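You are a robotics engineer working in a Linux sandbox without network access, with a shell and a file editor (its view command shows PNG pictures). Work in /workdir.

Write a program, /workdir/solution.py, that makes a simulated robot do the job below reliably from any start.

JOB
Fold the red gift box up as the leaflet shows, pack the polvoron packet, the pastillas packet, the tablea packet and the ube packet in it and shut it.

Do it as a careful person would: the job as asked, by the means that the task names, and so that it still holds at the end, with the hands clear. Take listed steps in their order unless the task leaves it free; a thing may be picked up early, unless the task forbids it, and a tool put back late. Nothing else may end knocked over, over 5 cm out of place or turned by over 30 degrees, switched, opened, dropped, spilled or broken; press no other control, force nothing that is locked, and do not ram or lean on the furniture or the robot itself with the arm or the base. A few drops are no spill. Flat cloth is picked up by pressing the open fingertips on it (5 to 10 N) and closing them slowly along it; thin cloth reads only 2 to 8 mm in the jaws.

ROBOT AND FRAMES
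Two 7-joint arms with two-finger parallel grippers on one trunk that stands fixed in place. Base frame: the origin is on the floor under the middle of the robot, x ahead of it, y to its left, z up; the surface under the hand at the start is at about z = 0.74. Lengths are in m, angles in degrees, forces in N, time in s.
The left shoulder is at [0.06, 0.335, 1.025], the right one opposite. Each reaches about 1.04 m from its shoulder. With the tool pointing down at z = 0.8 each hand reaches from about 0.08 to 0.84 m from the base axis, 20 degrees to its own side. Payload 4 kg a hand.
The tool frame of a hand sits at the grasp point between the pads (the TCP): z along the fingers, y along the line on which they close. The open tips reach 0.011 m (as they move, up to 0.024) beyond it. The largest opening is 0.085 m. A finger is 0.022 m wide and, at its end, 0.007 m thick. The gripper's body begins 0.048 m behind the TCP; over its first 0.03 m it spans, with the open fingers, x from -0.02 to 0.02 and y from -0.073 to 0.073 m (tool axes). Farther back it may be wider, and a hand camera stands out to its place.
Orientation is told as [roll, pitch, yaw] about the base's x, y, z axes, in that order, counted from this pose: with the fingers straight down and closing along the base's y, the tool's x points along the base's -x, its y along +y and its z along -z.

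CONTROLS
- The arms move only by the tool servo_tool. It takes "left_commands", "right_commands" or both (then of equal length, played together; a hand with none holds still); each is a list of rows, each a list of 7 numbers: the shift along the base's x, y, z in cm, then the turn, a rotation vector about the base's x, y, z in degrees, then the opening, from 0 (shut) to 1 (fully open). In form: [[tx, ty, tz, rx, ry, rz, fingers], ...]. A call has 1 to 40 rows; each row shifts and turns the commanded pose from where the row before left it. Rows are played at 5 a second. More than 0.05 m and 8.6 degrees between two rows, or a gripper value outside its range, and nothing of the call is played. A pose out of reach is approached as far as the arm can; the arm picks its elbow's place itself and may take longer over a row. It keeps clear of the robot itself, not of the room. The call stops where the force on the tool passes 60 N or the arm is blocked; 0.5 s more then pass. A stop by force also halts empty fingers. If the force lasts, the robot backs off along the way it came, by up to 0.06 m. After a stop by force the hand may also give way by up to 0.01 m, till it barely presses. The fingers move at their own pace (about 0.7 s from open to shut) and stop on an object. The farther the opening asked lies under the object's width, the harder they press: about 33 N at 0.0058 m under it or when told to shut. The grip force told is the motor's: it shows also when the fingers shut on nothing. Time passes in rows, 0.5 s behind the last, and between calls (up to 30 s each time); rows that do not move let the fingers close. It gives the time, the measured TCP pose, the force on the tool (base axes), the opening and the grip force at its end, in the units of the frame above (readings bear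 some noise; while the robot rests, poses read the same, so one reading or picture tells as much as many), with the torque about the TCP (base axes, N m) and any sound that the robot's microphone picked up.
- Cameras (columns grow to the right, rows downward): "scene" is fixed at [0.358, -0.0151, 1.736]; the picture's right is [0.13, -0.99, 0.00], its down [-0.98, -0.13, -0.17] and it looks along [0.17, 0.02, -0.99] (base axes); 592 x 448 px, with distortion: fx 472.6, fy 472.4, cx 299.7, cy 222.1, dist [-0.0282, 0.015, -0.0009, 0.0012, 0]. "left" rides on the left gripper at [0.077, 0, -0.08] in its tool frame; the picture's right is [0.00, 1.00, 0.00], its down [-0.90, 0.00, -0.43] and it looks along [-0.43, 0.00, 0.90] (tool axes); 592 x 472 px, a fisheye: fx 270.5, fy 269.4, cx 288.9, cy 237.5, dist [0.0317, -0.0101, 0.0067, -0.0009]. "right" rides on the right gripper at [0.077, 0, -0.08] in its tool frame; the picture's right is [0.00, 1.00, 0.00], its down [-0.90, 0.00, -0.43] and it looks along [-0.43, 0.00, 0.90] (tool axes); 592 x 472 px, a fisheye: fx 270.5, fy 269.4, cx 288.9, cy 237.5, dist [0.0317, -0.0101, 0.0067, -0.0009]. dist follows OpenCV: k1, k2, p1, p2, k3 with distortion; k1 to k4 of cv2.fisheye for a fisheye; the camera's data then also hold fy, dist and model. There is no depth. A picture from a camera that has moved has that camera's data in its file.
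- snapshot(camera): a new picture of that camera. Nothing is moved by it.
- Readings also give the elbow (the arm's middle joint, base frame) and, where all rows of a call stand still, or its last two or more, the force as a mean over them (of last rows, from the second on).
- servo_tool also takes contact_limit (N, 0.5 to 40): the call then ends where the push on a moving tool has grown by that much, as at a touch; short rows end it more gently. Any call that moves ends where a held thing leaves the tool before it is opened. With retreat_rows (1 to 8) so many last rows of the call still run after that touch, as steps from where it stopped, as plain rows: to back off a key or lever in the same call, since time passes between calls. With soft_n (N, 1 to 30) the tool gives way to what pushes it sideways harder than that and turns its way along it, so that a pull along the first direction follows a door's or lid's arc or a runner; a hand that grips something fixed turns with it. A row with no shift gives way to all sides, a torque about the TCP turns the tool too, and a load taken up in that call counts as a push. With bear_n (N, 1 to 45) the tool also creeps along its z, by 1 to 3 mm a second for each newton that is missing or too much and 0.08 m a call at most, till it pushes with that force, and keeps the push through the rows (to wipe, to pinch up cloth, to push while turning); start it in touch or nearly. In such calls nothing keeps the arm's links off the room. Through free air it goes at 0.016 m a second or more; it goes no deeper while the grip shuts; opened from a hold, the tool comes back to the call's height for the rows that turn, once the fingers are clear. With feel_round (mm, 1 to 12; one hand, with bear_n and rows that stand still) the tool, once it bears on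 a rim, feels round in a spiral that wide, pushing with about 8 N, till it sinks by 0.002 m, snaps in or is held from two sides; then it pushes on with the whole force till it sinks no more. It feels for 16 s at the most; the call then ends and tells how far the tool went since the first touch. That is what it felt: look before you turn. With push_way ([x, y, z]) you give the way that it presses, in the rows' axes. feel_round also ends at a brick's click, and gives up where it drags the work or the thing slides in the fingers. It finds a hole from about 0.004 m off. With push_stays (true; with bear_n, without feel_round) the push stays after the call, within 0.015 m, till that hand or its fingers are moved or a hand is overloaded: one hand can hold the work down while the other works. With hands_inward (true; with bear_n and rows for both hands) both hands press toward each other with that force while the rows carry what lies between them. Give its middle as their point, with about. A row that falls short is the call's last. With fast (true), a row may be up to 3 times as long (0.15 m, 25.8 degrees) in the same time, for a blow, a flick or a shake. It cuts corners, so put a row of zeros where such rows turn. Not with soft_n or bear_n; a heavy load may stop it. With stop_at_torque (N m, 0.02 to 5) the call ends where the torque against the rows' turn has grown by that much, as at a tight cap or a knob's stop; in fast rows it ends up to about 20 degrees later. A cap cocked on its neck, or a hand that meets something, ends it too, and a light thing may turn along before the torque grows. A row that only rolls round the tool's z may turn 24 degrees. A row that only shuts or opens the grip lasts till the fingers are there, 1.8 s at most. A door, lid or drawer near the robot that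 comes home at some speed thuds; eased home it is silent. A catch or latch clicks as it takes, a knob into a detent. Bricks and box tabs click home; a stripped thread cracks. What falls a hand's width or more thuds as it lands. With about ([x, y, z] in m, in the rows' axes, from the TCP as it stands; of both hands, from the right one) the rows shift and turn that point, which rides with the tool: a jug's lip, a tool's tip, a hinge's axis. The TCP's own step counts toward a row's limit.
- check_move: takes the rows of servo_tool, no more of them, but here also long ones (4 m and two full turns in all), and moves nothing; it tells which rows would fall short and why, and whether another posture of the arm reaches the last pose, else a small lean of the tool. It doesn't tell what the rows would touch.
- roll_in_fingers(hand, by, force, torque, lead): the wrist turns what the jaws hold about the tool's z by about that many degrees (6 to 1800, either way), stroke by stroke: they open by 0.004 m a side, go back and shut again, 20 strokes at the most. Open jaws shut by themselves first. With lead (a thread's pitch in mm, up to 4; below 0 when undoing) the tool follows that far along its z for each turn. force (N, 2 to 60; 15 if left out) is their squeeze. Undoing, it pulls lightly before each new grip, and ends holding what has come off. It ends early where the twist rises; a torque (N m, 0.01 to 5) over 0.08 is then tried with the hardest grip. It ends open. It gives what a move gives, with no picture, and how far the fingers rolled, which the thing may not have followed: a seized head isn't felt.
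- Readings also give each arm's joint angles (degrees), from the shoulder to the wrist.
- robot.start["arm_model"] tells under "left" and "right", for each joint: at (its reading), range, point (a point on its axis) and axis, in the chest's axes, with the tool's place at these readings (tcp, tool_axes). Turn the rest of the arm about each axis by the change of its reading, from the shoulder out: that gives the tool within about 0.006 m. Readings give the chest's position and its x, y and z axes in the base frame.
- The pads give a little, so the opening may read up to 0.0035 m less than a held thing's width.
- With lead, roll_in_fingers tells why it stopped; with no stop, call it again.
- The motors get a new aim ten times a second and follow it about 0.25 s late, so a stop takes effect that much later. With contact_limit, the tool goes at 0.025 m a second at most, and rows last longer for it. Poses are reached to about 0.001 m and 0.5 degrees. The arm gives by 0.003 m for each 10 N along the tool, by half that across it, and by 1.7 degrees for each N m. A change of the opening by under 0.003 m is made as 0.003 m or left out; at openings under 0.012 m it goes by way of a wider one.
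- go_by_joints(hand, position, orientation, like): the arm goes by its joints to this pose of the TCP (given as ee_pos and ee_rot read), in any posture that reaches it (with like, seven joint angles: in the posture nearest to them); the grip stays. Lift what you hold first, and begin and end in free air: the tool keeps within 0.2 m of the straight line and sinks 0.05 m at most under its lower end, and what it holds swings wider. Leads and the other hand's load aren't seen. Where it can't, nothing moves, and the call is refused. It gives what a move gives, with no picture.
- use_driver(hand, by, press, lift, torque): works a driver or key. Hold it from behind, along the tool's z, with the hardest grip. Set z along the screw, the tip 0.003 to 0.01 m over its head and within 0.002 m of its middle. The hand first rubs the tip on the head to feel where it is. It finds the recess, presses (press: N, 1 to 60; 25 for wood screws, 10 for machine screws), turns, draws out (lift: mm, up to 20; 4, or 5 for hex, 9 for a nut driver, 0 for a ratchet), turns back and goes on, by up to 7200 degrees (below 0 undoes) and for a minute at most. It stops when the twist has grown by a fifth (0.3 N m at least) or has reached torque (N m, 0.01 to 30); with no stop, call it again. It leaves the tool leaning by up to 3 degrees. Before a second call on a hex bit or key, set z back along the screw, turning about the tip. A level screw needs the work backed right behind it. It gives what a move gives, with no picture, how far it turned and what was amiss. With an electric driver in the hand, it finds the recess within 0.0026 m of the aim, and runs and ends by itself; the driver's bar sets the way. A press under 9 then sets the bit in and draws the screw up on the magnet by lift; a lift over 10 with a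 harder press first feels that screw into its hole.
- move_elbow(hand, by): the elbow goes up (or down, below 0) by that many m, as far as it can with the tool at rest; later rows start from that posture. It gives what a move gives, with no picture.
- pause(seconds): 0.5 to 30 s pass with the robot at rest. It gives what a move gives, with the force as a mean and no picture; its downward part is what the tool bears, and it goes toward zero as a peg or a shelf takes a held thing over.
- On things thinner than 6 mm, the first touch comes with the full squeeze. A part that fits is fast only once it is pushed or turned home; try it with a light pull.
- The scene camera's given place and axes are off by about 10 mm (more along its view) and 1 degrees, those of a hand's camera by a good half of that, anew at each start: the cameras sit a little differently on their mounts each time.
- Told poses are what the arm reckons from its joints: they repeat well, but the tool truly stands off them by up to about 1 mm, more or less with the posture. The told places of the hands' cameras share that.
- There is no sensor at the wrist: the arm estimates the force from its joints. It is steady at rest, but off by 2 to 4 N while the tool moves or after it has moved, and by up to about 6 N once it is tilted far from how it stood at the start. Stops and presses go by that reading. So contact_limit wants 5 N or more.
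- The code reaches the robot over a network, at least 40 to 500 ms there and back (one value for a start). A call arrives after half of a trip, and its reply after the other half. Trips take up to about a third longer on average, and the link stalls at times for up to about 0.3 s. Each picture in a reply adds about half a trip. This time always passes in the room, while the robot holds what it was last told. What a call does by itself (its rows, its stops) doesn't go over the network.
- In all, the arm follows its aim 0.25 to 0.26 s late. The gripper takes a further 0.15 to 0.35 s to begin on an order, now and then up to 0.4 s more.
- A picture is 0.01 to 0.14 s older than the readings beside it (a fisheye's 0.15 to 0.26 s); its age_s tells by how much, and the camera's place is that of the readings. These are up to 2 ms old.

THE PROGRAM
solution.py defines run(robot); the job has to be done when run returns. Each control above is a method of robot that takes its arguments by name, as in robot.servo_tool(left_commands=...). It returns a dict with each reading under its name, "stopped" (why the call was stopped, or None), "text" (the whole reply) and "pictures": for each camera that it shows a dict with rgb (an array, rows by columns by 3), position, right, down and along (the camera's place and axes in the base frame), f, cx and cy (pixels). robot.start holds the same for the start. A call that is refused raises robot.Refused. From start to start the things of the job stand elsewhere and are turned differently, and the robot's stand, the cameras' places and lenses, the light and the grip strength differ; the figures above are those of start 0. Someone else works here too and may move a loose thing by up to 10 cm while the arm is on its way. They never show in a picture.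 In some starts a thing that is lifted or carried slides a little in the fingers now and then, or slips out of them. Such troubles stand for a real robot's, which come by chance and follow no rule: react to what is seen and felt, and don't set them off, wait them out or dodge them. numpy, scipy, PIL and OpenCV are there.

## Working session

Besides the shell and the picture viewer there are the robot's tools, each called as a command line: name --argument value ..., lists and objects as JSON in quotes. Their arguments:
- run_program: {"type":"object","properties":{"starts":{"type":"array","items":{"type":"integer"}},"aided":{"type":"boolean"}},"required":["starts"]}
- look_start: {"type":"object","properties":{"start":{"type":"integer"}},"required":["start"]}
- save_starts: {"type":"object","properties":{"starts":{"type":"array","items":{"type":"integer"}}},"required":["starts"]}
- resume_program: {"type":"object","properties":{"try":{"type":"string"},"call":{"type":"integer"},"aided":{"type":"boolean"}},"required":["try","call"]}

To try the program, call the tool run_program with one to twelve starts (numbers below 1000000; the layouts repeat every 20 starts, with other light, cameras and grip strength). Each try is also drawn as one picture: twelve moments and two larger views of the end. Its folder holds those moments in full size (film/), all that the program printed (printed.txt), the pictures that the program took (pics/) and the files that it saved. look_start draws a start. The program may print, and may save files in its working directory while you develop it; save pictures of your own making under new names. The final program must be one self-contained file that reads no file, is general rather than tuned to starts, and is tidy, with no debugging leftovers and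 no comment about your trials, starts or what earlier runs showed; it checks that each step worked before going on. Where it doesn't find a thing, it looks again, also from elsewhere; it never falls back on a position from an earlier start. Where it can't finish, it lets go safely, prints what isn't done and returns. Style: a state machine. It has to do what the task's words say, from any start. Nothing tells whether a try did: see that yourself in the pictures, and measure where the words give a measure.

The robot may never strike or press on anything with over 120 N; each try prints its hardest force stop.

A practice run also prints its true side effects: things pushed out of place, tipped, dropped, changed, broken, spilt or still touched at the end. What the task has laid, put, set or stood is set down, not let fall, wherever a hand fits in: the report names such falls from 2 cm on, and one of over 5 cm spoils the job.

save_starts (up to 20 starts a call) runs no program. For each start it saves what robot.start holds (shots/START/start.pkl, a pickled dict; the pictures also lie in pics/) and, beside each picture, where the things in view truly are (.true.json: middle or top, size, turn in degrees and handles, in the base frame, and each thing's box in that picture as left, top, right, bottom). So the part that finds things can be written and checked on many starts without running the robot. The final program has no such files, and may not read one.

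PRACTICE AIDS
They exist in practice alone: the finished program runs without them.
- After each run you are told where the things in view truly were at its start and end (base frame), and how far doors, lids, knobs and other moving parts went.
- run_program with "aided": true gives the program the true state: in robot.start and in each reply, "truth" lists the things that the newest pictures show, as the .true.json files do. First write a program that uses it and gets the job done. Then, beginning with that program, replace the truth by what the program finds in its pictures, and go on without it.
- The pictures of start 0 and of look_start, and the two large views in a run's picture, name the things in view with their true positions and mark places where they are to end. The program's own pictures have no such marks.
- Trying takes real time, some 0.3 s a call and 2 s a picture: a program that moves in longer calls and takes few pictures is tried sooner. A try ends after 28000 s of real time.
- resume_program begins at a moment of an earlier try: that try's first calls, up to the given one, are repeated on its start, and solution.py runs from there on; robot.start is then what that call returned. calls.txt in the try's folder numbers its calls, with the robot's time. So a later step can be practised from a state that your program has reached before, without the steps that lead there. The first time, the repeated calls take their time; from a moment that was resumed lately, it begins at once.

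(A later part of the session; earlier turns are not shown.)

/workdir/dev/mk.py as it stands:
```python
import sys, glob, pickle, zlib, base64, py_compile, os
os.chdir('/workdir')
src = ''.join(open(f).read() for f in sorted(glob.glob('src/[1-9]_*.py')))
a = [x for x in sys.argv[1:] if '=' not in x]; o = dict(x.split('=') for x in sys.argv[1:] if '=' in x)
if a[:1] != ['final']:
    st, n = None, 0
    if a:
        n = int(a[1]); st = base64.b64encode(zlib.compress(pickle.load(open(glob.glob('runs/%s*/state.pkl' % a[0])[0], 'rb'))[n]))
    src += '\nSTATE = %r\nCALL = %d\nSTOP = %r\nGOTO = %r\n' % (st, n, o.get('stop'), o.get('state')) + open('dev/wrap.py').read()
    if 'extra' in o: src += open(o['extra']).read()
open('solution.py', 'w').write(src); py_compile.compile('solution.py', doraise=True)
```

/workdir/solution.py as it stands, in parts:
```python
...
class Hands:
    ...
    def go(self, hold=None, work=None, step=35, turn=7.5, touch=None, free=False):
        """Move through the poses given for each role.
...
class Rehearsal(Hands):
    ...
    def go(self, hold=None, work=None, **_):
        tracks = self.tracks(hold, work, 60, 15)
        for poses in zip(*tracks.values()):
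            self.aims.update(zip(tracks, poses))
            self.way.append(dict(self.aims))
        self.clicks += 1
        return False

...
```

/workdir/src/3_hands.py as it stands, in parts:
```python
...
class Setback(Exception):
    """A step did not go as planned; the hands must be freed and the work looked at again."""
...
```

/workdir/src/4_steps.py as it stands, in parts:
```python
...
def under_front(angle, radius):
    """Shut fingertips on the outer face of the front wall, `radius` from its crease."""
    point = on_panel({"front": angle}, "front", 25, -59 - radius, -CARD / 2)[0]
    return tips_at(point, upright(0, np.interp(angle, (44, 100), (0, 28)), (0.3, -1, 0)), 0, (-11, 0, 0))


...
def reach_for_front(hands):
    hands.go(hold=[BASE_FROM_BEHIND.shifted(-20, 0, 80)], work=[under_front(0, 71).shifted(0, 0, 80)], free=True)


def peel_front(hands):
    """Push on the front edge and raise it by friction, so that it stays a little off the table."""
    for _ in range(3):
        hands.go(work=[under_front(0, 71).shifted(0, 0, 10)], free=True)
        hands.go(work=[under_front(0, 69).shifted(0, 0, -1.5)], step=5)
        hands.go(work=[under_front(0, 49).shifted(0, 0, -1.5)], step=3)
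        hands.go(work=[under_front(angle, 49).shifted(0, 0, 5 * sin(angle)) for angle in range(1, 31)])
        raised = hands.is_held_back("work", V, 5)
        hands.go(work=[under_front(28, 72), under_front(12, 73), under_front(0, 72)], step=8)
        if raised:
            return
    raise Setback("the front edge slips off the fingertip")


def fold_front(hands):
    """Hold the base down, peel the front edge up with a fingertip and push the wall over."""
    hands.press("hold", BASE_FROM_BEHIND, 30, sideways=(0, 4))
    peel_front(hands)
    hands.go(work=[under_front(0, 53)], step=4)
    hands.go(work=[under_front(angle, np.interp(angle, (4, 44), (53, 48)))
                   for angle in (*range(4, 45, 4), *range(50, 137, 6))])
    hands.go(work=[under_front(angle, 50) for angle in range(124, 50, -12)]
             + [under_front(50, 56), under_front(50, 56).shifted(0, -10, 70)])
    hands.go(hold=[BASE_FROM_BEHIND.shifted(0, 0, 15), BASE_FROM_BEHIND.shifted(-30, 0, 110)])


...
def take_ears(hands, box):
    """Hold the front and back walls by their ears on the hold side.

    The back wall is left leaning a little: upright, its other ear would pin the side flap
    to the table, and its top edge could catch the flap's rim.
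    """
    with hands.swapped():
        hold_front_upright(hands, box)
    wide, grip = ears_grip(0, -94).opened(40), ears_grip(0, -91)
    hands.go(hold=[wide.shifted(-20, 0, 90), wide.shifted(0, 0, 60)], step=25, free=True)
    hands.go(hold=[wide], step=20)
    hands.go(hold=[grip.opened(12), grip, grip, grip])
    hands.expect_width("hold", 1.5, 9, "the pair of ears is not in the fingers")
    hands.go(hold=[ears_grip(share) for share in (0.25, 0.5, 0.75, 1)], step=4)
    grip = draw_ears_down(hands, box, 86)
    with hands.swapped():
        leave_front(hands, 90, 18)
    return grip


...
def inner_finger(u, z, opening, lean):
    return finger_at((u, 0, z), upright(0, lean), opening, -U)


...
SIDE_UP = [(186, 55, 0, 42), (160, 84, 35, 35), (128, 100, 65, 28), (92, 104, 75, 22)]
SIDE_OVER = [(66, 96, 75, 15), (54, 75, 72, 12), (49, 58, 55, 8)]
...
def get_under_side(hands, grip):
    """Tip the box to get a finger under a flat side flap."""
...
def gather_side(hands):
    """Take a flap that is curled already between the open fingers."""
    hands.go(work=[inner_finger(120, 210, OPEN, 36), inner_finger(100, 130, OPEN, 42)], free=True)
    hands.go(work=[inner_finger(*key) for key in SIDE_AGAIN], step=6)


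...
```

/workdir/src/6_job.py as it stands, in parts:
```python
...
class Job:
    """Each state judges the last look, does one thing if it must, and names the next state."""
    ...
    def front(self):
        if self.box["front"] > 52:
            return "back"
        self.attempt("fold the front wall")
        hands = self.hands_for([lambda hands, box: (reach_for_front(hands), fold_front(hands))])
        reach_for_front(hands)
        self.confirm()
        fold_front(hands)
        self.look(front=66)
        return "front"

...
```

resume_program --try "078_start40" --call 125 --aided true

```text
start 40: the program ran to its end; ended at 408 s after 84 calls; force stops 0; side effects: none; picture: runs/081_start40/film.png
truly, at the start (base frame, m): red gift box middle [0.475, -0.033, 0.741], turned -65.0 degrees; polvoron packet middle [0.429, 0.309, 0.751], turned -70.0 degrees; red gift box inside top [0.478, -0.031, 0.743], turned -65.0 degrees; pastillas packet middle [0.553, 0.265, 0.75], turned -67.0 degrees; tablea packet middle [0.425, -0.326, 0.752], turned -103.0 degrees; ube packet middle [0.588, -0.296, 0.749], turned -91.0 degrees; red gift box right front ear middle [0.444, -0.176, 0.741], turned to -0.0 degrees (shut 90.0, open 0.0); red gift box right inner wall middle [0.558, -0.208, 0.741], turned to 0.0 degrees (shut 90.0, open 0.0); red gift box right wall top middle [0.543, -0.177, 0.741], turned to 0.0 degrees (shut 90.0, open 0.0); red gift box right outer wall middle [0.528, -0.146, 0.741], turned to -0.0 degrees (shut 90.0, open 0.0); red gift box left wall top middle [0.406, 0.112, 0.741], turned to 0.0 degrees (shut 90.0, open 0.0); red gift box left outer wall middle [0.421, 0.08, 0.741], turned to -0.0 degrees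 (shut 90.0, open 0.0); red gift box left inner wall middle [0.391, 0.143, 0.741], turned to 0.0 degrees (shut 90.0, open 0.0); red gift box left back ear middle [0.505, 0.111, 0.741], turned to 0.0 degrees (shut 90.0, open 0.0); red gift box left front ear middle [0.344, 0.034, 0.741], turned to -0.0 degrees (shut 90.0, open 0.0); red gift box left lid wing middle [0.592, 0.14, 0.741], turned to 0.0 degrees (shut 90.0, open 0.0)
truly, at the end (base frame, m): red gift box middle [0.488, -0.001, 0.741], turned -89.0 degrees; polvoron packet middle [0.429, 0.309, 0.751], turned -70.0 degrees; red gift box inside top [0.492, 0.0, 0.743], turned -89.0 degrees; pastillas packet middle [0.553, 0.265, 0.75], turned -67.0 degrees; tablea packet middle [0.425, -0.326, 0.752], turned -103.0 degrees; ube packet middle [0.588, -0.296, 0.749], turned -91.0 degrees; red gift box left lid wing middle [0.564, 0.106, 0.86], turned to -1.3 degrees (shut 90.0, open 0.0); red gift box right lid wing middle [0.568, -0.105, 0.86], turned to -1.2 degrees (shut 90.0, open 0.0); red gift box right wall top middle [0.49, -0.091, 0.805], turned to 90.4 degrees (shut 90.0, open 0.0); red gift box left wall top middle [0.487, 0.09, 0.805], turned to 88.1 degrees (shut 90.0, open 0.0); red gift box tuck flap middle [0.591, 0.001, 0.94], turned to -0.0 degrees (shut 90.0, open 0.0); red gift box right outer wall middle [0.49, -0.094, 0.773], turned to 89.6 degrees (shut 90.0, open 0.0); red gift box left outer wall middle [0.487, 0.093, 0.773], turned to 89.6 degrees (shut 90.0, open 0.0); red gift box right inner wall middle [0.49, -0.087, 0.773], turned to 88.9 degrees (shut 90.0, open 0.0); red gift box left inner wall middle [0.487, 0.086, 0.774], turned to 91.3 degrees (shut 90.0, open 0.0);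 red gift box right front ear middle [0.457, -0.091, 0.772], turned to 89.5 degrees (shut 90.0, open 0.0)
truly, parts that move: red gift box right front ear turns from 90 (shut) to 0 (open) degrees: -0 at the start, -0 to 90 on the way, 89.5 at the end; red gift box right inner wall turns from 90 (shut) to 0 (open) degrees: 0 at the start, 0 to 99.2 on the way, 88.9 at the end; red gift box right wall top turns from 90 (shut) to 0 (open) degrees: 0 at the start, -0.1 to 98.7 on the way, 90.4 at the end; red gift box right outer wall turns from 90 (shut) to 0 (open) degrees: -0 at the start, -0 to 90.4 on the way, 89.6 at the end; red gift box left wall top turns from 90 (shut) to 0 (open) degrees: 0 at the start, 0 to 98.5 on the way, 88.1 at the end; red gift box left outer wall turns from 90 (shut) to 0 (open) degrees: -0 at the start, -0 to 90.4 on the way, 89.6 at the end; red gift box left inner wall turns from 90 (shut) to 0 (open) degrees: 0 at the start, 0 to 109.5 on the way, 91.3 at the end; red gift box left back ear turns from 90 (shut) to 0 (open) degrees: 0 at the start, 0 to 94.7 on the way, 89.5 at the end
Not finished: dev stop; stopped at the step 'pack'.
```

```bash
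cd /workdir && cat runs/081*/log.txt | grep -v "left the tool" | sed -E 's/ j[-0-9,]+//g' | sed -n 9,55p | cut -c1-150
```

```text
133 take_ears:852  L(-93 1 52) F(-0 -2 2) w40 g0 box(-1 1 0)  
134 take_ears:853  L(-91 1 52) F(-1 -2 2) w3 g38 box(-0 1 0) LBE 89 LFE 89 
135 take_ears:855  L(-88 2 48) F(-4 -0 22) w3 g39 box(-0 1 0) B 76 LBE 92 LFE 92 
136 force_down:620  L(-89 1 47) F(-3 1 16) w3 g39 box(-0 0 0)  
137 force_down:620  L(-87 0 45) F(-4 -4 31) w4 g39 box(-0 0 0) B 79 
138 force_down:620  L(-86 -1 41) F(-4 -7 37) w4 g40 box(-0 0 -1) B 84 F 92 LBE 95 LFE 95 
139 force_down:620  L(-86 -1 38) F(-5 -8 40) w4 g40 box(-0 -1 -1) B 88 
140 draw_ears_down:838  L(-90 -2 40) F(-2 -0 1) w3 box(-0 0 0) tilt1 LBE 90 LFE 90 
141 leave_front:741  R(-59 -59 137) F(-1 0 -2) w50 box(-1 -1 0) tilt1  
142 get_under_side:895  L(-97 -3 44) F(-1 -0 1) w3 box(-2 0 0) tilt11 LI 2 LR 3 LW 6 
143 get_under_side:896  R(265 0 126) F(3 4 -1) w0 box(-2 -1 0) tilt11  
144 get_under_side:897  R(221 0 43) F(2 2 -1) w0 box(-2 -1 0) tilt11  
145 get_under_side:898  L(-89 -3 41) F(-2 -1 -1) w3 box(1 0 0) tilt1 LW 1 RI 8 RR 8 RW 13 
walls 82 91 21 d1.9 y0.6 0.036
148 fold_side:934  R(135 1 103) F(4 1 -3) w75 box(1 0 0) tilt1 RBE 90 RFE 90 RI 5 RR 6 RW 90 
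walls 87 88 85 d4.2 y0.3 0.038
151 fold_side:936  R(83 1 74) F(4 1 1) w55 box(-0 0 0) tilt1 RI 9 RR 94 
152 force_down:620  L(-88 -2 38) F(-2 0 9) w3 g39 box(1 -1 -1) RR 92 
153 force_down:620  L(-88 -2 38) F(-3 -5 20) w3 g39 box(1 -1 -1)  
154 force_down:620  L(-87 -2 38) F(-4 -8 31) w3 g39 box(1 -1 -1) LBE 92 LFE 92 
155 force_down:620  L(-86 -2 37) F(-4 -10 38) w3 g39 box(1 -1 -1)  
156 force_down:620  L(-86 -3 34) F(-5 -11 43) w4 g39 box(1 -1 -1) LFE 93 
157 force_down:620  L(-86 -3 34) F(-6 -11 47) w4 g40 box(1 -1 -1)  
158 draw_ears_down:838  L(-90 -3 37) F(-1 -2 -0) w3 box(-0 -1 -1) tilt1 LBE 90 LFE 90 RR 95 
159 seat_tabs:909  R(80 1 33) F(3 -0 3) w30 box(-0 0 -1) tilt1 B 91 RI 60 RR 99 
160 seat_tabs:913  R(83 0 34) F(3 1 4) w24 box(-0 -1 -1) tilt1 RI 80 RR 85 
161 seat_tabs:913  R(85 0 34) F(2 0 3) w22 box(-0 -1 -1) tilt1 RI 88 RR 80 
163 seat_tabs:913  L(-90 -2 37) F(-2 -0 0) w3 R(87 0 33) F(3 2 0) w16 box(-1 0 -1) tilt1  heard: click, click
164 seat_tabs:913  R(89 0 34) F(1 2 0) w12 box(-0 -1 -1) tilt1 LR 1 
165 seat_tabs:913  R(90 0 33) F(1 2 0) w9 box(-0 0 0) tilt1 RR 81 
166 seat_tabs:916  R(90 0 33) F(0 2 0) w9 box(-0 0 0) tilt1  
167 seat_tabs:918  R(89 0 115) F(2 1 0) w0 box(-0 0 0) tilt1  
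168 seat_tabs:920  R(89 -1 96) F(-1 -0 1) w0 box(-0 0 0) tilt1  
169 seat_tabs:921  R(88 -1 89) F(3 -3 22) w0 box(-1 0 0) tilt1 RI 89 RR 91 
170 seat_tabs:922  R(99 -11 151) F(1 1 -1) w0 box(-0 -1 -1)  
171 let_go:876  L(-110 -18 126) F(-1 -1 0) w40 box(-0 0 0) LBE 82 LFE 83 
172 unwind:588  L(-110 -18 309) F(0 0 0) w40 box(-0 0 1) Lid -17 
173 unwind:594  L(-225 -20 309) F(-2 0 2) w40 box(-0 0 1)  
174 go_to:1182  L(-206 -1 179) F(-2 -1 2) w85 R(207 -1 179) F(3 2 -2) w85 box(-0 0 1)  
fit wrong 0.029
== 176 sides (490 -1 0.9) err(1.0 -1.4 -0.1) Lid -14/-17 LFE 93/83 LBE 84/82
177 check every row is in reach
178 check every row is in reach
179 take_wall:867  R(-90 -21 114) F(0 2 -0) w40 box(1 -1 0)  
180 take_wall:868  R(-90 -17 64) F(-1 3 1) w40 box(1 -1 0)  
181 take_wall:869  R(-90 -16 64) F(-1 3 0) w10 box(0 -2 0)  
182 get_under_side:895  R(-102 -16 68) F(-1 3 -0) w10 box(-2 -1 0) tilt11  
```

```bash
cd /workdir && sed -i 's/grip = draw_ears_down(hands, box, 86)/grip = draw_ears_down(hands, box, 85)/' src/4_steps.py && sed -n '/^== 19/,/^== 42/p' runs/078_start51/log.txt | cut -c1-260 | tail -16; cat > dev/x.py <<'P'

_confirm = Job.confirm
FIRED = []
def confirm(job, **e):
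    _confirm(job, **e)
    if 88 in [v for k, v in e.items() if 'wall' in k] and len(FIRED) <= len(job.latched):
        FIRED.append(1); raise Setback('test')
Job.confirm = confirm
P
python3 dev/mk.py 078_start40 125 stop=pack extra=dev/x.py
```

```text
316 shut_lid:1000  L(-20 -31 118) F(2 -5 3) w48 j101,40,40,6 R(-108 -1 78) F(1 2 23) w60 j98,24,44,97 box(1 -0 -1)  
317 shut_lid:1000  L(-20 -32 113) F(1 -3 5) w45 j102,41,39,4 [r F(1 3 23)] box(1 -0 -1) Lid 59 T 115 
318 shut_lid:1000  L(-20 -33 107) F(-0 -2 3) w48 j102,40,39,6 [r F(1 3 23)] box(1 -0 -1) Lid 64 T 112 
319 shut_lid:1000  L(-20 -34 104) F(3 -5 7) w48 j101,39,40,7 [r F(1 2 22)] box(1 -0 -1) Lid 68 T 110 
320 shut_lid:1000  L(-20 -34 97) F(2 -3 3) w53 j99,36,41,11 [r F(1 3 23)] box(1 -0 -1) Lid 73 T 104 
321 shut_lid:1000  L(-20 -34 96) F(3 -3 5) w53 j98,35,42,13 [r F(1 3 23)] box(1 -0 -1) Lid 75 T 102 
322 shut_lid:1001  L(-20 -44 76) F(2 -1 8) w82 j91,26,50,24 [r F(1 2 23)] box(1 -0 -1) Lid 91 T 88 
323 shut_lid:1002  L(-20 -45 153) F(2 -3 -0) w81 j86,22,61,28 [r F(1 2 23)] box(1 -0 -1)  
324 shut_lid:1003  R(-158 -0 129) F(1 2 -2) w60 j100,20,49,93 box(1 -0 -1)  
325 go_to:1156  L(-207 0 178) F(-1 -0 -2) w85 j106,2,45,86 R(207 1 178) F(-1 1 -1) w85 j106,24,48,65 box(-1 -0 1) LI 92 
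326 go_to:1156  L(-200 -0 59) F(-2 -1 0) w85 j102,4,42,109 R(201 -0 58) F(-0 1 -1) w85 j102,27,45,88 box(-1 -0 1)  
329 go_to:1156  L(-207 0 179) F(-1 1 -1) w85 j106,2,45,86 R(207 -0 179) F(0 0 -1) w85 j106,24,48,65 box(-1 -0 1)  
fit wrong 0.016
== 331 shut (476 0 1.2) err(-1.0 -1.7 0.2) Lid 90/91 T 89/88 LWg 74/92 RWg 100/93
== 331 end (476 0 1.2) err(-1.0 -1.7 0.2) Lid 90/91 T 89/88 LWg 74/92 RWg 100/93
mount [ 9.22 -0.37  4.86  0.25 -0.42 -0.22 -1.15  0.51  6.89 -0.26  0.11 -0.08] z 739.3
```

resume_program --try "078_start40" --call 125 --aided true

```text
start 40: the program ran to its end; ended at 515 s after 136 calls; force stops 0; side effects: none; picture: runs/082_start40/film.png
truly, at the start (base frame, m): red gift box middle [0.475, -0.033, 0.741], turned -65.0 degrees; polvoron packet middle [0.429, 0.309, 0.751], turned -70.0 degrees; red gift box inside top [0.478, -0.031, 0.743], turned -65.0 degrees; pastillas packet middle [0.553, 0.265, 0.75], turned -67.0 degrees; tablea packet middle [0.425, -0.326, 0.752], turned -103.0 degrees; ube packet middle [0.588, -0.296, 0.749], turned -91.0 degrees; red gift box right front ear middle [0.444, -0.176, 0.741], turned to -0.0 degrees (shut 90.0, open 0.0); red gift box right inner wall middle [0.558, -0.208, 0.741], turned to 0.0 degrees (shut 90.0, open 0.0); red gift box right wall top middle [0.543, -0.177, 0.741], turned to 0.0 degrees (shut 90.0, open 0.0); red gift box right outer wall middle [0.528, -0.146, 0.741], turned to -0.0 degrees (shut 90.0, open 0.0); red gift box left wall top middle [0.406, 0.112, 0.741], turned to 0.0 degrees (shut 90.0, open 0.0); red gift box left outer wall middle [0.421, 0.08, 0.741], turned to -0.0 degrees (shut 90.0, open 0.0); red gift box left inner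 wall middle [0.391, 0.143, 0.741], turned to 0.0 degrees (shut 90.0, open 0.0); red gift box left back ear middle [0.505, 0.111, 0.741], turned to 0.0 degrees (shut 90.0, open 0.0); red gift box left front ear middle [0.344, 0.034, 0.741], turned to -0.0 degrees (shut 90.0, open 0.0); red gift box left lid wing middle [0.592, 0.14, 0.741], turned to 0.0 degrees (shut 90.0, open 0.0)
truly, at the end (base frame, m): red gift box middle [0.487, -0.003, 0.741], turned -89.0 degrees; polvoron packet middle [0.429, 0.309, 0.751], turned -70.0 degrees; red gift box inside top [0.491, -0.003, 0.743], turned -89.0 degrees; pastillas packet middle [0.553, 0.265, 0.75], turned -67.0 degrees; tablea packet middle [0.425, -0.326, 0.752], turned -103.0 degrees; ube packet middle [0.588, -0.296, 0.749], turned -91.0 degrees; red gift box left lid wing middle [0.562, 0.104, 0.86], turned to -1.2 degrees (shut 90.0, open 0.0); red gift box right lid wing middle [0.567, -0.107, 0.86], turned to -1.2 degrees (shut 90.0, open 0.0); red gift box right wall top middle [0.489, -0.094, 0.805], turned to 87.4 degrees (shut 90.0, open 0.0); red gift box left wall top middle [0.485, 0.087, 0.805], turned to 89.0 degrees (shut 90.0, open 0.0); red gift box tuck flap middle [0.589, -0.001, 0.941], turned to -0.0 degrees (shut 90.0, open 0.0); red gift box right outer wall middle [0.489, -0.097, 0.773], turned to 89.6 degrees (shut 90.0, open 0.0); red gift box left outer wall middle [0.484, 0.09, 0.773], turned to 89.6 degrees (shut 90.0, open 0.0); red gift box right inner wall middle [0.489, -0.09, 0.774], turned to 92.0 degrees (shut 90.0, open 0.0); red gift box left inner wall middle [0.485, 0.083, 0.774], turned to 90.3 degrees (shut 90.0, open 0.0); red gift box right front ear middle [0.456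, -0.094, 0.772], turned to 89.5 degrees (shut 90.0, open 0.0)
truly, parts that move: red gift box right front ear turns from 90 (shut) to 0 (open) degrees: -0 at the start, -0 to 90 on the way, 89.5 at the end; red gift box right inner wall turns from 90 (shut) to 0 (open) degrees: 0 at the start, -1.4 to 110.1 on the way, 92 at the end; red gift box right wall top turns from 90 (shut) to 0 (open) degrees: 0 at the start, -1.6 to 96.2 on the way, 87.4 at the end; red gift box right outer wall turns from 90 (shut) to 0 (open) degrees: -0 at the start, -0 to 90.4 on the way, 89.6 at the end; red gift box left wall top turns from 90 (shut) to 0 (open) degrees: 0 at the start, 0 to 98.1 on the way, 89 at the end; red gift box left outer wall turns from 90 (shut) to 0 (open) degrees: -0 at the start, -0 to 90.4 on the way, 89.6 at the end; red gift box left inner wall turns from 90 (shut) to 0 (open) degrees: 0 at the start, 0 to 110 on the way, 90.3 at the end; red gift box left back ear turns from 90 (shut) to 0 (open) degrees: 0 at the start, 0 to 94.5 on the way, 89.5 at the end
sides: test
sides: test
Not finished: dev stop; stopped at the step 'pack'.
```

```bash
cd /workdir && cat runs/082*/log.txt | grep -E "^==|^walls|fold_side|get_under|heard|draw_ears|let_go" | sed -E 's/ j[-0-9,]+//g' | cut -c1-190
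```

```text
== 125 sides (489 -0 0.6)  F 63 B 63 Lid -19 LFE 93 LBE 84 LWg -4 RFE 86 RBE 79
140 draw_ears_down:838  L(-90 -2 42) F(-2 2 0) w3 box(-0 -1 0) tilt1 LBE 90 LFE 90 
142 get_under_side:895  L(-97 -2 46) F(-2 -0 0) w3 box(-1 -1 0) tilt11 LI 2 LR 3 LW 6 
143 get_under_side:896  R(263 -0 126) F(3 1 1) w0 box(-1 -1 0) tilt11  
144 get_under_side:897  R(223 1 43) F(5 0 -0) w0 box(-1 -1 0) tilt11  
145 get_under_side:898  L(-89 -2 43) F(-2 0 0) w3 box(1 -1 0) tilt1 LW 1 RI 8 RR 9 RW 13 
walls 85 90 21 d3.6 y0.2 0.036
148 fold_side:934  R(136 1 103) F(3 0 -0) w75 box(1 0 0) tilt1 RBE 90 RFE 90 RI 5 RR 6 RW 90 
walls 88 87 85 d3.7 y0.3 0.041
== SETBACK test
151 let_go:1238  R(162 1 218) F(1 2 -2) w85 box(1 -1 0) tilt1 RI 1 
152 let_go:1238  L(-90 -21 160) F(-1 -0 -0) w28 box(1 -1 0) F 64 LBE 82 LFE 83 LR 1 Lid -17 RR 1 
== 157 sides (488 -2 0.5) err(0.2 -0.7 -0.5) F 65/64 B 75/74 Lid -19/-17 LFE 92/83 LBE 86/82 RFE 87/84 RBE 78/79 RW 45/45
173 draw_ears_down:838  L(-90 -3 45) F(-3 4 0) w3 box(-1 -1 0) tilt1 LBE 90 LFE 90 
175 get_under_side:895  L(-99 -2 49) F(-1 -1 1) w3 box(-3 -0 0) tilt11 LR 3 LW 6 
176 get_under_side:896  R(263 1 126) F(2 1 -0) w0 box(-3 -1 0) tilt11 RI -1 RR -2 
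177 get_under_side:897  R(222 -0 43) F(2 -0 -0) w0 box(-3 -1 0) tilt11 RW 32 
178 get_under_side:898  L(-90 -3 45) F(-1 0 1) w3 box(0 -1 0) LR 1 LW 1 
walls 86 88 31 d1.9 y0.1 0.035
181 fold_side:934  R(136 -0 103) F(3 1 -1) w75 box(-1 -2 -1) RBE 90 RFE 90 RI 4 RR 4 RW 90 
walls 87 86 86 d4.5 y-0.1 0.040
184 fold_side:936  R(82 1 75) F(5 1 3) w56 box(-2 -1 -1) tilt1 RI 9 RR 92 
191 draw_ears_down:838  L(-90 -3 41) F(-1 -0 -0) w3 box(-1 -2 -1) tilt1 LBE 90 LFE 90 RR 94 
198 seat_tabs:916  R(90 0 34) F(3 1 0) w9 box(-1 -1 -1) tilt1 RI 100 RR 80 heard: click, click
203 let_go:876  L(-110 -18 131) F(-1 0 0) w40 box(-1 -1 -1) LBE 82 LFE 83 
== 208 sides (488 -3 0.5) err(1.3 -2.1 0.5) Lid -14/-17 LFE 92/83 LBE 86/82
214 get_under_side:895  R(-102 -15 68) F(-2 -1 -1) w10 box(-1 -1 0) tilt11  
215 get_under_side:896  L(264 0 126) F(2 -1 4) w0 box(-1 -1 0) tilt11  
216 get_under_side:897  L(223 -1 43) F(1 -0 2) w0 box(-1 -1 0) tilt11  
217 get_under_side:898  R(-90 -15 65) F(-1 2 -1) w10 box(1 -1 0) tilt1 LI 8 LR 8 LW 14 
walls 87 90 24 d1.3 y0.3 0.050
220 fold_side:934  L(137 -0 103) F(1 -0 1) w75 box(1 -2 0) LBE 90 LI 6 LR 6 LW 89 
walls 90 87 88 d1.4 y-0.2 0.052
== SETBACK test
223 let_go:1238  L(162 -0 218) F(2 -1 1) w85 box(1 -2 0) B 89 F 90 
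224 let_go:1238  R(-89 -25 184) F(-1 2 -2) w34 box(1 -2 0) LI 1 
== 227 sides (487 -4 1.2) err(1.1 -1.8 0.2) Lid -16/-17 LFE 92/86 LBE 86/86 LW 45/45
233 get_under_side:895  R(-102 -16 69) F(-2 1 -3) w10 box(-1 -1 -0) tilt11 RR 88 
234 get_under_side:896  L(264 -1 126) F(2 -0 2) w0 box(-1 -1 -0) tilt11  
235 get_under_side:897  L(222 0 43) F(3 -1 3) w0 box(-1 -1 -0) tilt11  
236 get_under_side:898  R(-90 -16 65) F(-2 -0 -0) w10 box(1 -1 -0)  
walls 82 89 44 d1.8 y-0.0 0.047
239 fold_side:934  L(136 0 102) F(2 -0 2) w75 box(1 -1 -0) LBE 90 LI 4 LR 5 LW 90 
walls 90 88 89 d0.1 y-0.3 0.042
242 fold_side:936  L(82 0 75) F(2 -0 2) w55 box(1 -1 -0) LFE 90 LI 8 LR 92 RI 92 
251 seat_tabs:916  L(90 0 33) F(1 0 -1) w9 box(1 -0 -0) tilt1 LI 100 LR 80 heard: click, click
256 let_go:876  R(-110 -30 154) F(-2 1 -0) w40 box(1 -0 -0)  
== 259 sides (488 -4 1.3) err(1.1 -1.4 0.3) Lid -16/-17
== 259 pack (488 -4 1.3) err(1.1 -1.4 0.3) Lid -16/-17
260 let_go:1238  R(252 -0 282) F(1 2 -1) w85 box(-1 -0 1)  
261 let_go:1238  L(-252 -0 282) F(-2 -0 3) w85 box(-1 -0 1)  
== 261 end (488 -4 1.3) err(1.1 -1.4 0.3) Lid -16/-17
```

```bash
cd /workdir && sed -n '/^== 19 front/,/^== 42 back/p' runs/078_start51/log.txt | cut -c1-330 | tail -14; sed -n '/^def draw_ears_down/,/^WALL_GRIP/p;/^def fold_side/,/^def tuck_grip/p' src/4_steps.py
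```

```text
31 peel_front:693  [l F(-1 5 22)] R(25 -127 25) F(1 -18 8) w0 j129,57,31,89 box(0 5 1)  
32 peel_front:694  [l F(-2 6 22)] R(26 -121 50) F(2 -14 -0) w0 j127,51,36,94 box(0 6 1) F 24 
33 peel_front:696  [l F(-2 6 23)] R(25 -141 25) F(1 1 0) w0 j132,60,28,82 box(0 6 1) F 6 
34 fold_front:706  [l F(-2 6 23)] R(25 -126 24) F(1 -5 1) w0 j129,58,30,87 box(0 6 1)  
35 fold_front:707  [l F(-2 6 22)] R(27 -46 55) F(-1 -2 5) w0 j143,110,85,45 box(0 6 1) F 128 
36 fold_front:709  [l F(-2 6 23)] R(27 -67 67) F(1 1 -0) w0 j145,106,86,41 box(0 6 1) F 99 right hand out of reach, approached as far as the arm can: row 3 (row 3: joint 4 at its end (1 is at the shoulder); short by 0.005 m and 0.0 degrees)
== SETBACK a pose was out of reach
37 let_go:1212  [l F(-2 6 23)] R(36 -98 179) F(-2 2 -0) w25 j140,80,75,53 box(0 6 1) F 64 
38 let_go:1212  L(7 21 32) F(0 -0 -2) w85 j45,31,89,120 box(0 5 1)  stopped in row 8 (left hand): the held thing left the tool; the commanded pose is now the measured one
39 let_go:1212  L(10 48 130) F(0 -1 -1) w85 j32,29,102,122 R(36 -98 179) F(-2 2 0) w25 j140,80,75,53 box(0 5 1)  
40 go_to:1156  L(-208 -0 178) F(0 -0 -1) w85 j116,0,31,76 R(208 0 178) F(-2 1 0) w85 j110,50,73,46 box(-0 5 5)  
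fit wrong 0.011
== 42 front (432 -93 4.7) err(-1.0 -0.4 -0.3) F 65/64
== 42 back (432 -93 4.7) err(-1.0 -0.4 -0.3) F 65/64
def draw_ears_down(hands, box, angle):
    """Force the pinched ears down till the back wall stands at an angle, and ease off."""
    low = ears_grip(1).shifted(0, 0, 89.5 - angle + 0.27 * (box["back"] - 64))
    low = low.shifted(0, 0, hands.force_down("hold", low, 48) + 2.5)
    hands.go(hold=[low], step=4)
    return low


def take_ears(hands, box):
    """Hold the front and back walls by their ears on the hold side.

    The back wall is left leaning a little: upright, its other ear would pin the side flap
    to the table, and its top edge could catch the flap's rim.
    """
    with hands.swapped():
        hold_front_upright(hands, box)
    wide, grip = ears_grip(0, -94).opened(40), ears_grip(0, -91)
    hands.go(hold=[wide.shifted(-20, 0, 90), wide.shifted(0, 0, 60)], step=25, free=True)
    hands.go(hold=[wide], step=20)
    hands.go(hold=[grip.opened(12), grip, grip, grip])
    hands.expect_width("hold", 1.5, 9, "the pair of ears is not in the fingers")
    hands.go(hold=[ears_grip(share) for share in (0.25, 0.5, 0.75, 1)], step=4)
    grip = draw_ears_down(hands, box, 85)
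    with hands.swapped():
        leave_front(hands, 90, 18)
    return grip


WALL_GRIP = tips_at((-89.8, -12, 40), upright(0, 8, -V), 10).opened(0)
def fold_side(hands, box, first, curled, confirm):
    """Fold a side flap over the ears and lock it; tell if its tabs have clicked.

    `confirm` is given the angle at which the side wall is to be seen on the way.
    """
    grip = take_ears(hands, box) if first else take_wall(hands)
    if not curled:
        get_under_side(hands, grip)
        confirm(10)
        hands.go(work=[inner_finger(*key) for key in SIDE_UP], step=8)
        confirm(88)
        hands.go(work=[inner_finger(*key) for key in SIDE_OVER], step=6)
    else:
        gather_side(hands)
    if first:
        grip = draw_ears_down(hands, box, 91)
    clicks = hands.clicks
    seat_tabs(hands)
    for _ in range(2):
        if hands.clicks == clicks:
            gather_side(hands)
            seat_tabs(hands)
    let_go(hands, grip)
    return hands.clicks > clicks


def tuck_grip(box, angle):
```

```bash
cd /workdir && python3 - <<'P'
s=open('src/4_steps.py').read()
s=s.replace('''def fold_front(hands):
''','''def fold_front(hands, box):
''').replace('''    peel_front(hands)
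    hands.go(work=[under_front(0, 53)], step=4)
''','''    if box["front"] < 9:
        peel_front(hands)
    hands.go(work=[under_front(0, 72), under_front(0, 53)], step=4)
''')
s=s.replace('''    if not curled:
        get_under_side(hands, grip)
        confirm(10)
        hands.go(work=[inner_finger(*key) for key in SIDE_UP], step=8)
        confirm(88)
        hands.go(work=[inner_finger(*key) for key in SIDE_OVER], step=6)
    else:
        gather_side(hands)
''','''    if curled:
        gather_side(hands)
    else:
        get_under_side(hands, grip)
        confirm(10)
        hands.go(work=[inner_finger(*key) for key in SIDE_UP], step=8)
        confirm(88)
        hands.go(work=[inner_finger(*key) for key in SIDE_OVER], step=6)
''')
open('src/4_steps.py','w').write(s)
s=open('src/6_job.py').read()
s=s.replace("(reach_for_front(hands), fold_front(hands))","(reach_for_front(hands), fold_front(hands, box))").replace("        fold_front(hands)\n","        fold_front(hands, self.box)\n")
open('src/6_job.py','w').write(s)
P
python3 dev/mk.py && grep -n "fold_front" solution.py
```

```text
710:def fold_front(hands, box):
1305:        hands = self.hands_for([lambda hands, box: (reach_for_front(hands), fold_front(hands, box))])
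1308:        fold_front(hands, self.box)
```

run_program --starts '[52,53,54,55,56,57,58,59,60,61,62,63]' --aided true

```text
start 52: the program ran to its end; ended at 750 s after 344 calls; force stops 0; side effects: none; picture: runs/083_start52/film.png
truly, at the start (base frame, m): red gift box middle [0.429, 0.021, 0.741], turned -61.0 degrees; polvoron packet middle [0.406, 0.324, 0.751], turned -89.0 degrees; red gift box inside top [0.433, 0.023, 0.743], turned -61.0 degrees; pastillas packet middle [0.547, 0.298, 0.75], turned -68.0 degrees; tablea packet middle [0.416, -0.26, 0.752], turned -84.0 degrees; ube packet middle [0.52, -0.262, 0.749], turned -93.0 degrees; red gift box right inner wall middle [0.523, -0.149, 0.741], turned to 0.0 degrees (shut 90.0, open 0.0); red gift box right wall top middle [0.506, -0.119, 0.741], turned to 0.0 degrees (shut 90.0, open 0.0); red gift box right outer wall middle [0.489, -0.088, 0.741], turned to -0.0 degrees (shut 90.0, open 0.0); red gift box left lid wing middle [0.537, 0.2, 0.741], turned to 0.0 degrees (shut 90.0, open 0.0); red gift box right front ear middle [0.407, -0.123, 0.741], turned to -0.0 degrees (shut 90.0, open 0.0); red gift box left back ear middle [0.452, 0.166, 0.741], turned to 0.0 degrees (shut 90.0, open 0.0); red gift box right back ear middle [0.563, -0.038, 0.741], turned to 0.0 degrees (shut 90.0, open 0.0); red gift box left inner wall middle [0.336, 0.192, 0.741], turned to 0.0 degrees (shut 90.0, open 0.0); red gift box left wall top middle [0.352, 0.162, 0.741], turned to 0.0 degrees (shut 90.0, open 0.0); red gift box left outer wall middle [0.369, 0.131, 0.741], turned to -0.0 degrees (shut 90.0, open 0.0)
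truly, at the end (base frame, m): red gift box middle [0.47, -0.002, 0.741], turned -91.0 degrees; red gift box left wall top middle [0.471, 0.089, 0.805], turned to 89.5 degrees (shut 90.0, open 0.0); red gift box right wall top middle [0.468, -0.092, 0.805], turned to 89.4 degrees (shut 90.0, open 0.0); red gift box left outer wall middle [0.471, 0.092, 0.773], turned to 89.6 degrees (shut 90.0, open 0.0); red gift box right outer wall middle [0.468, -0.095, 0.773], turned to 89.6 degrees (shut 90.0, open 0.0); red gift box left lid wing middle [0.472, 0.08, 0.779], turned to 91.6 degrees (shut 90.0, open 0.0); red gift box left inner wall middle [0.471, 0.085, 0.774], turned to 89.8 degrees (shut 90.0, open 0.0); red gift box right lid wing middle [0.469, -0.083, 0.779], turned to 91.3 degrees (shut 90.0, open 0.0); red gift box right inner wall middle [0.469, -0.088, 0.774], turned to 89.9 degrees (shut 90.0, open 0.0); red gift box lid middle [0.47, -0.002, 0.802], turned to 91.1 degrees (shut 90.0, open 0.0); red gift box tuck flap middle [0.413, -0.001, 0.772], turned to 88.5 degrees (shut 90.0, open 0.0); red gift box back wall middle [0.528, -0.002, 0.773], turned to 91.1 degrees (shut 90.0, open 0.0); red gift box front wall middle [0.41, -0.001, 0.773], turned to 89.2 degrees (shut 90.0, open 0.0); box leaflet middle [0.863, 0.0, 0.873], turned -94.0 degrees
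truly, parts that move: red gift box right inner wall turns from 90 (shut) to 0 (open) degrees: 0 at the start, 0 to 110.8 on the way, 89.9 at the end; red gift box right wall top turns from 90 (shut) to 0 (open) degrees: 0 at the start, 0 to 97.7 on the way, 89.4 at the end; red gift box right outer wall turns from 90 (shut) to 0 (open) degrees: -0 at the start, -0 to 90.4 on the way, 89.6 at the end; red gift box left lid wing turns from 90 (shut) to 0 (open) degrees: 0 at the start, -1.5 to 170.9 on the way, 91.6 at the end; red gift box right front ear turns from 90 (shut) to 0 (open) degrees: -0 at the start, -0 to 162 on the way, 89.5 at the end; red gift box left back ear turns from 90 (shut) to 0 (open) degrees: 0 at the start, -30.7 to 156 on the way, 89.5 at the end; red gift box right back ear turns from 90 (shut) to 0 (open) degrees: 0 at the start, -8.8 to 162.6 on the way, 89.5 at the end; red gift box left inner wall turns from 90 (shut) to 0 (open) degrees: 0 at the start, 0 to 109.6 on the way, 89.8 at the end
pack: the pastillas packet is not where it was
The box is folded, packed and shut.

start 53: the program ran to its end; ended at 644 s after 334 calls; force stops 0; side effects: none; picture: runs/083_start53/film.png
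truly, at the start (base frame, m): red gift box middle [0.485, 0.007, 0.741], turned -73.0 degrees; polvoron packet middle [0.427, 0.299, 0.751], turned -102.0 degrees; red gift box inside top [0.489, 0.008, 0.743], turned -73.0 degrees; pastillas packet middle [0.563, 0.249, 0.75], turned -120.0 degrees; tablea packet middle [0.451, -0.318, 0.752], turned -115.0 degrees; ube packet middle [0.607, -0.337, 0.749], turned -78.0 degrees; red gift box left back ear middle [0.538, 0.144, 0.741], turned to 0.0 degrees (shut 90.0, open 0.0); red gift box left outer wall middle [0.45, 0.127, 0.741], turned to -0.0 degrees (shut 90.0, open 0.0); red gift box left wall top middle [0.44, 0.16, 0.741], turned to 0.0 degrees (shut 90.0, open 0.0); red gift box left inner wall middle [0.43, 0.193, 0.741], turned to 0.0 degrees (shut 90.0, open 0.0); red gift box left lid wing middle [0.628, 0.159, 0.741], turned to 0.0 degrees (shut 90.0, open 0.0); red gift box back wall middle [0.572, 0.033, 0.741], turned to -0.0 degrees (shut 90.0, open 0.0); red gift box left front ear middle [0.367, 0.093, 0.741], turned to -0.0 degrees (shut 90.0, open 0.0); red gift box right inner wall middle [0.541, -0.179, 0.741], turned to 0.0 degrees (shut 90.0, open 0.0); red gift box lid middle [0.657, 0.058, 0.741], turned to -0.0 degrees (shut 90.0, open 0.0); red gift box right wall top middle [0.531, -0.146, 0.741], turned to 0.0 degrees (shut 90.0, open 0.0)
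truly, at the end (base frame, m): red gift box right wall top middle [0.48, -0.096, 0.805], turned to 88.3 degrees (shut 90.0, open 0.0); red gift box left wall top middle [0.483, 0.084, 0.805], turned to 87.6 degrees (shut 90.0, open 0.0); red gift box right outer wall middle [0.48, -0.1, 0.773], turned to 89.6 degrees (shut 90.0, open 0.0); red gift box left outer wall middle [0.483, 0.087, 0.773], turned to 89.6 degrees (shut 90.0, open 0.0); red gift box right lid wing middle [0.481, -0.088, 0.779], turned to 89.9 degrees (shut 90.0, open 0.0); red gift box left lid wing middle [0.483, 0.075, 0.779], turned to 91.0 degrees (shut 90.0, open 0.0); red gift box right inner wall middle [0.48, -0.092, 0.774], turned to 91.1 degrees (shut 90.0, open 0.0); red gift box left inner wall middle [0.482, 0.08, 0.774], turned to 91.7 degrees (shut 90.0, open 0.0); red gift box lid middle [0.482, -0.006, 0.802], turned to 91.3 degrees (shut 90.0, open 0.0); red gift box back wall middle [0.54, -0.007, 0.773], turned to 91.0 degrees (shut 90.0, open 0.0); red gift box tuck flap middle [0.425, -0.005, 0.772], turned to 88.3 degrees (shut 90.0, open 0.0); red gift box front wall middle [0.422, -0.005, 0.773], turned to 89.4 degrees (shut 90.0, open 0.0)
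truly, parts that move: red gift box left back ear turns from 90 (shut) to 0 (open) degrees: 0 at the start, -30.6 to 156 on the way, 89.5 at the end; red gift box left outer wall turns from 90 (shut) to 0 (open) degrees: -0 at the start, -0 to 90.4 on the way, 89.6 at the end; red gift box left wall top turns from 90 (shut) to 0 (open) degrees: 0 at the start, 0 to 95.9 on the way, 87.6 at the end; red gift box left inner wall turns from 90 (shut) to 0 (open) degrees: 0 at the start, 0 to 109.3 on the way, 91.7 at the end; red gift box left lid wing turns from 90 (shut) to 0 (open) degrees: 0 at the start, -1.6 to 171.4 on the way, 91 at the end; red gift box back wall turns from 90 (shut) to 0 (open) degrees: -0 at the start, -0.7 to 145.6 on the way, 91 at the end; red gift box left front ear turns from 90 (shut) to 0 (open) degrees: -0 at the start, -0 to 163.5 on the way, 89.5 at the end; red gift box right inner wall turns from 90 (shut) to 0 (open) degrees: 0 at the start, 0 to 108.6 on the way, 91.1 at the end
The box is folded, packed and shut.

start 54: the program ran to its end; ended at 729 s after 338 calls; force stops 0; side effects: none; picture: runs/083_start54/film.png
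truly, at the start (base frame, m): red gift box middle [0.506, 0.009, 0.741], turned -81.0 degrees; polvoron packet middle [0.524, 0.308, 0.751], turned -90.0 degrees; red gift box inside top [0.51, 0.009, 0.743], turned -81.0 degrees; pastillas packet middle [0.651, 0.298, 0.75], turned -64.0 degrees; tablea packet middle [0.496, -0.282, 0.752], turned -84.0 degrees; ube packet middle [0.629, -0.246, 0.749], turned -93.0 degrees; red gift box right inner wall middle [0.538, -0.183, 0.741], turned to 0.0 degrees (shut 90.0, open 0.0); red gift box right wall top middle [0.532, -0.149, 0.741], turned to 0.0 degrees (shut 90.0, open 0.0); red gift box right outer wall middle [0.527, -0.115, 0.741], turned to -0.0 degrees (shut 90.0, open 0.0); red gift box right front ear middle [0.437, -0.12, 0.741], turned to -0.0 degrees (shut 90.0, open 0.0); red gift box left inner wall middle [0.475, 0.2, 0.741], turned to 0.0 degrees (shut 90.0, open 0.0); red gift box left wall top middle [0.481, 0.166, 0.741], turned to 0.0 degrees (shut 90.0, open 0.0); red gift box right back ear middle [0.613, -0.092, 0.741], turned to 0.0 degrees (shut 90.0, open 0.0); red gift box left outer wall middle [0.486, 0.132, 0.741], turned to -0.0 degrees (shut 90.0, open 0.0); red gift box left back ear middle [0.576, 0.138, 0.741], turned to 0.0 degrees (shut 90.0, open 0.0); red gift box left front ear middle [0.4, 0.109, 0.741], turned to -0.0 degrees (shut 90.0, open 0.0)
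truly, at the end (base frame, m): red gift box left wall top middle [0.495, 0.089, 0.805], turned to 87.5 degrees (shut 90.0, open 0.0); red gift box right wall top middle [0.494, -0.092, 0.805], turned to 87.2 degrees (shut 90.0, open 0.0); red gift box left outer wall middle [0.495, 0.092, 0.773], turned to 89.6 degrees (shut 90.0, open 0.0); red gift box right outer wall middle [0.494, -0.095, 0.773], turned to 89.6 degrees (shut 90.0, open 0.0); red gift box left lid wing middle [0.496, 0.08, 0.779], turned to 92.0 degrees (shut 90.0, open 0.0); red gift box right lid wing middle [0.494, -0.082, 0.779], turned to 92.4 degrees (shut 90.0, open 0.0); red gift box left inner wall middle [0.495, 0.085, 0.774], turned to 91.9 degrees (shut 90.0, open 0.0); red gift box right inner wall middle [0.494, -0.088, 0.774], turned to 92.1 degrees (shut 90.0, open 0.0); red gift box lid middle [0.495, -0.001, 0.802], turned to 91.1 degrees (shut 90.0, open 0.0); red gift box back wall middle [0.553, -0.002, 0.773], turned to 91.2 degrees (shut 90.0, open 0.0); red gift box tuck flap middle [0.438, -0.001, 0.772], turned to 88.5 degrees (shut 90.0, open 0.0); red gift box front wall middle [0.435, -0.001, 0.773], turned to 89.2 degrees (shut 90.0, open 0.0)
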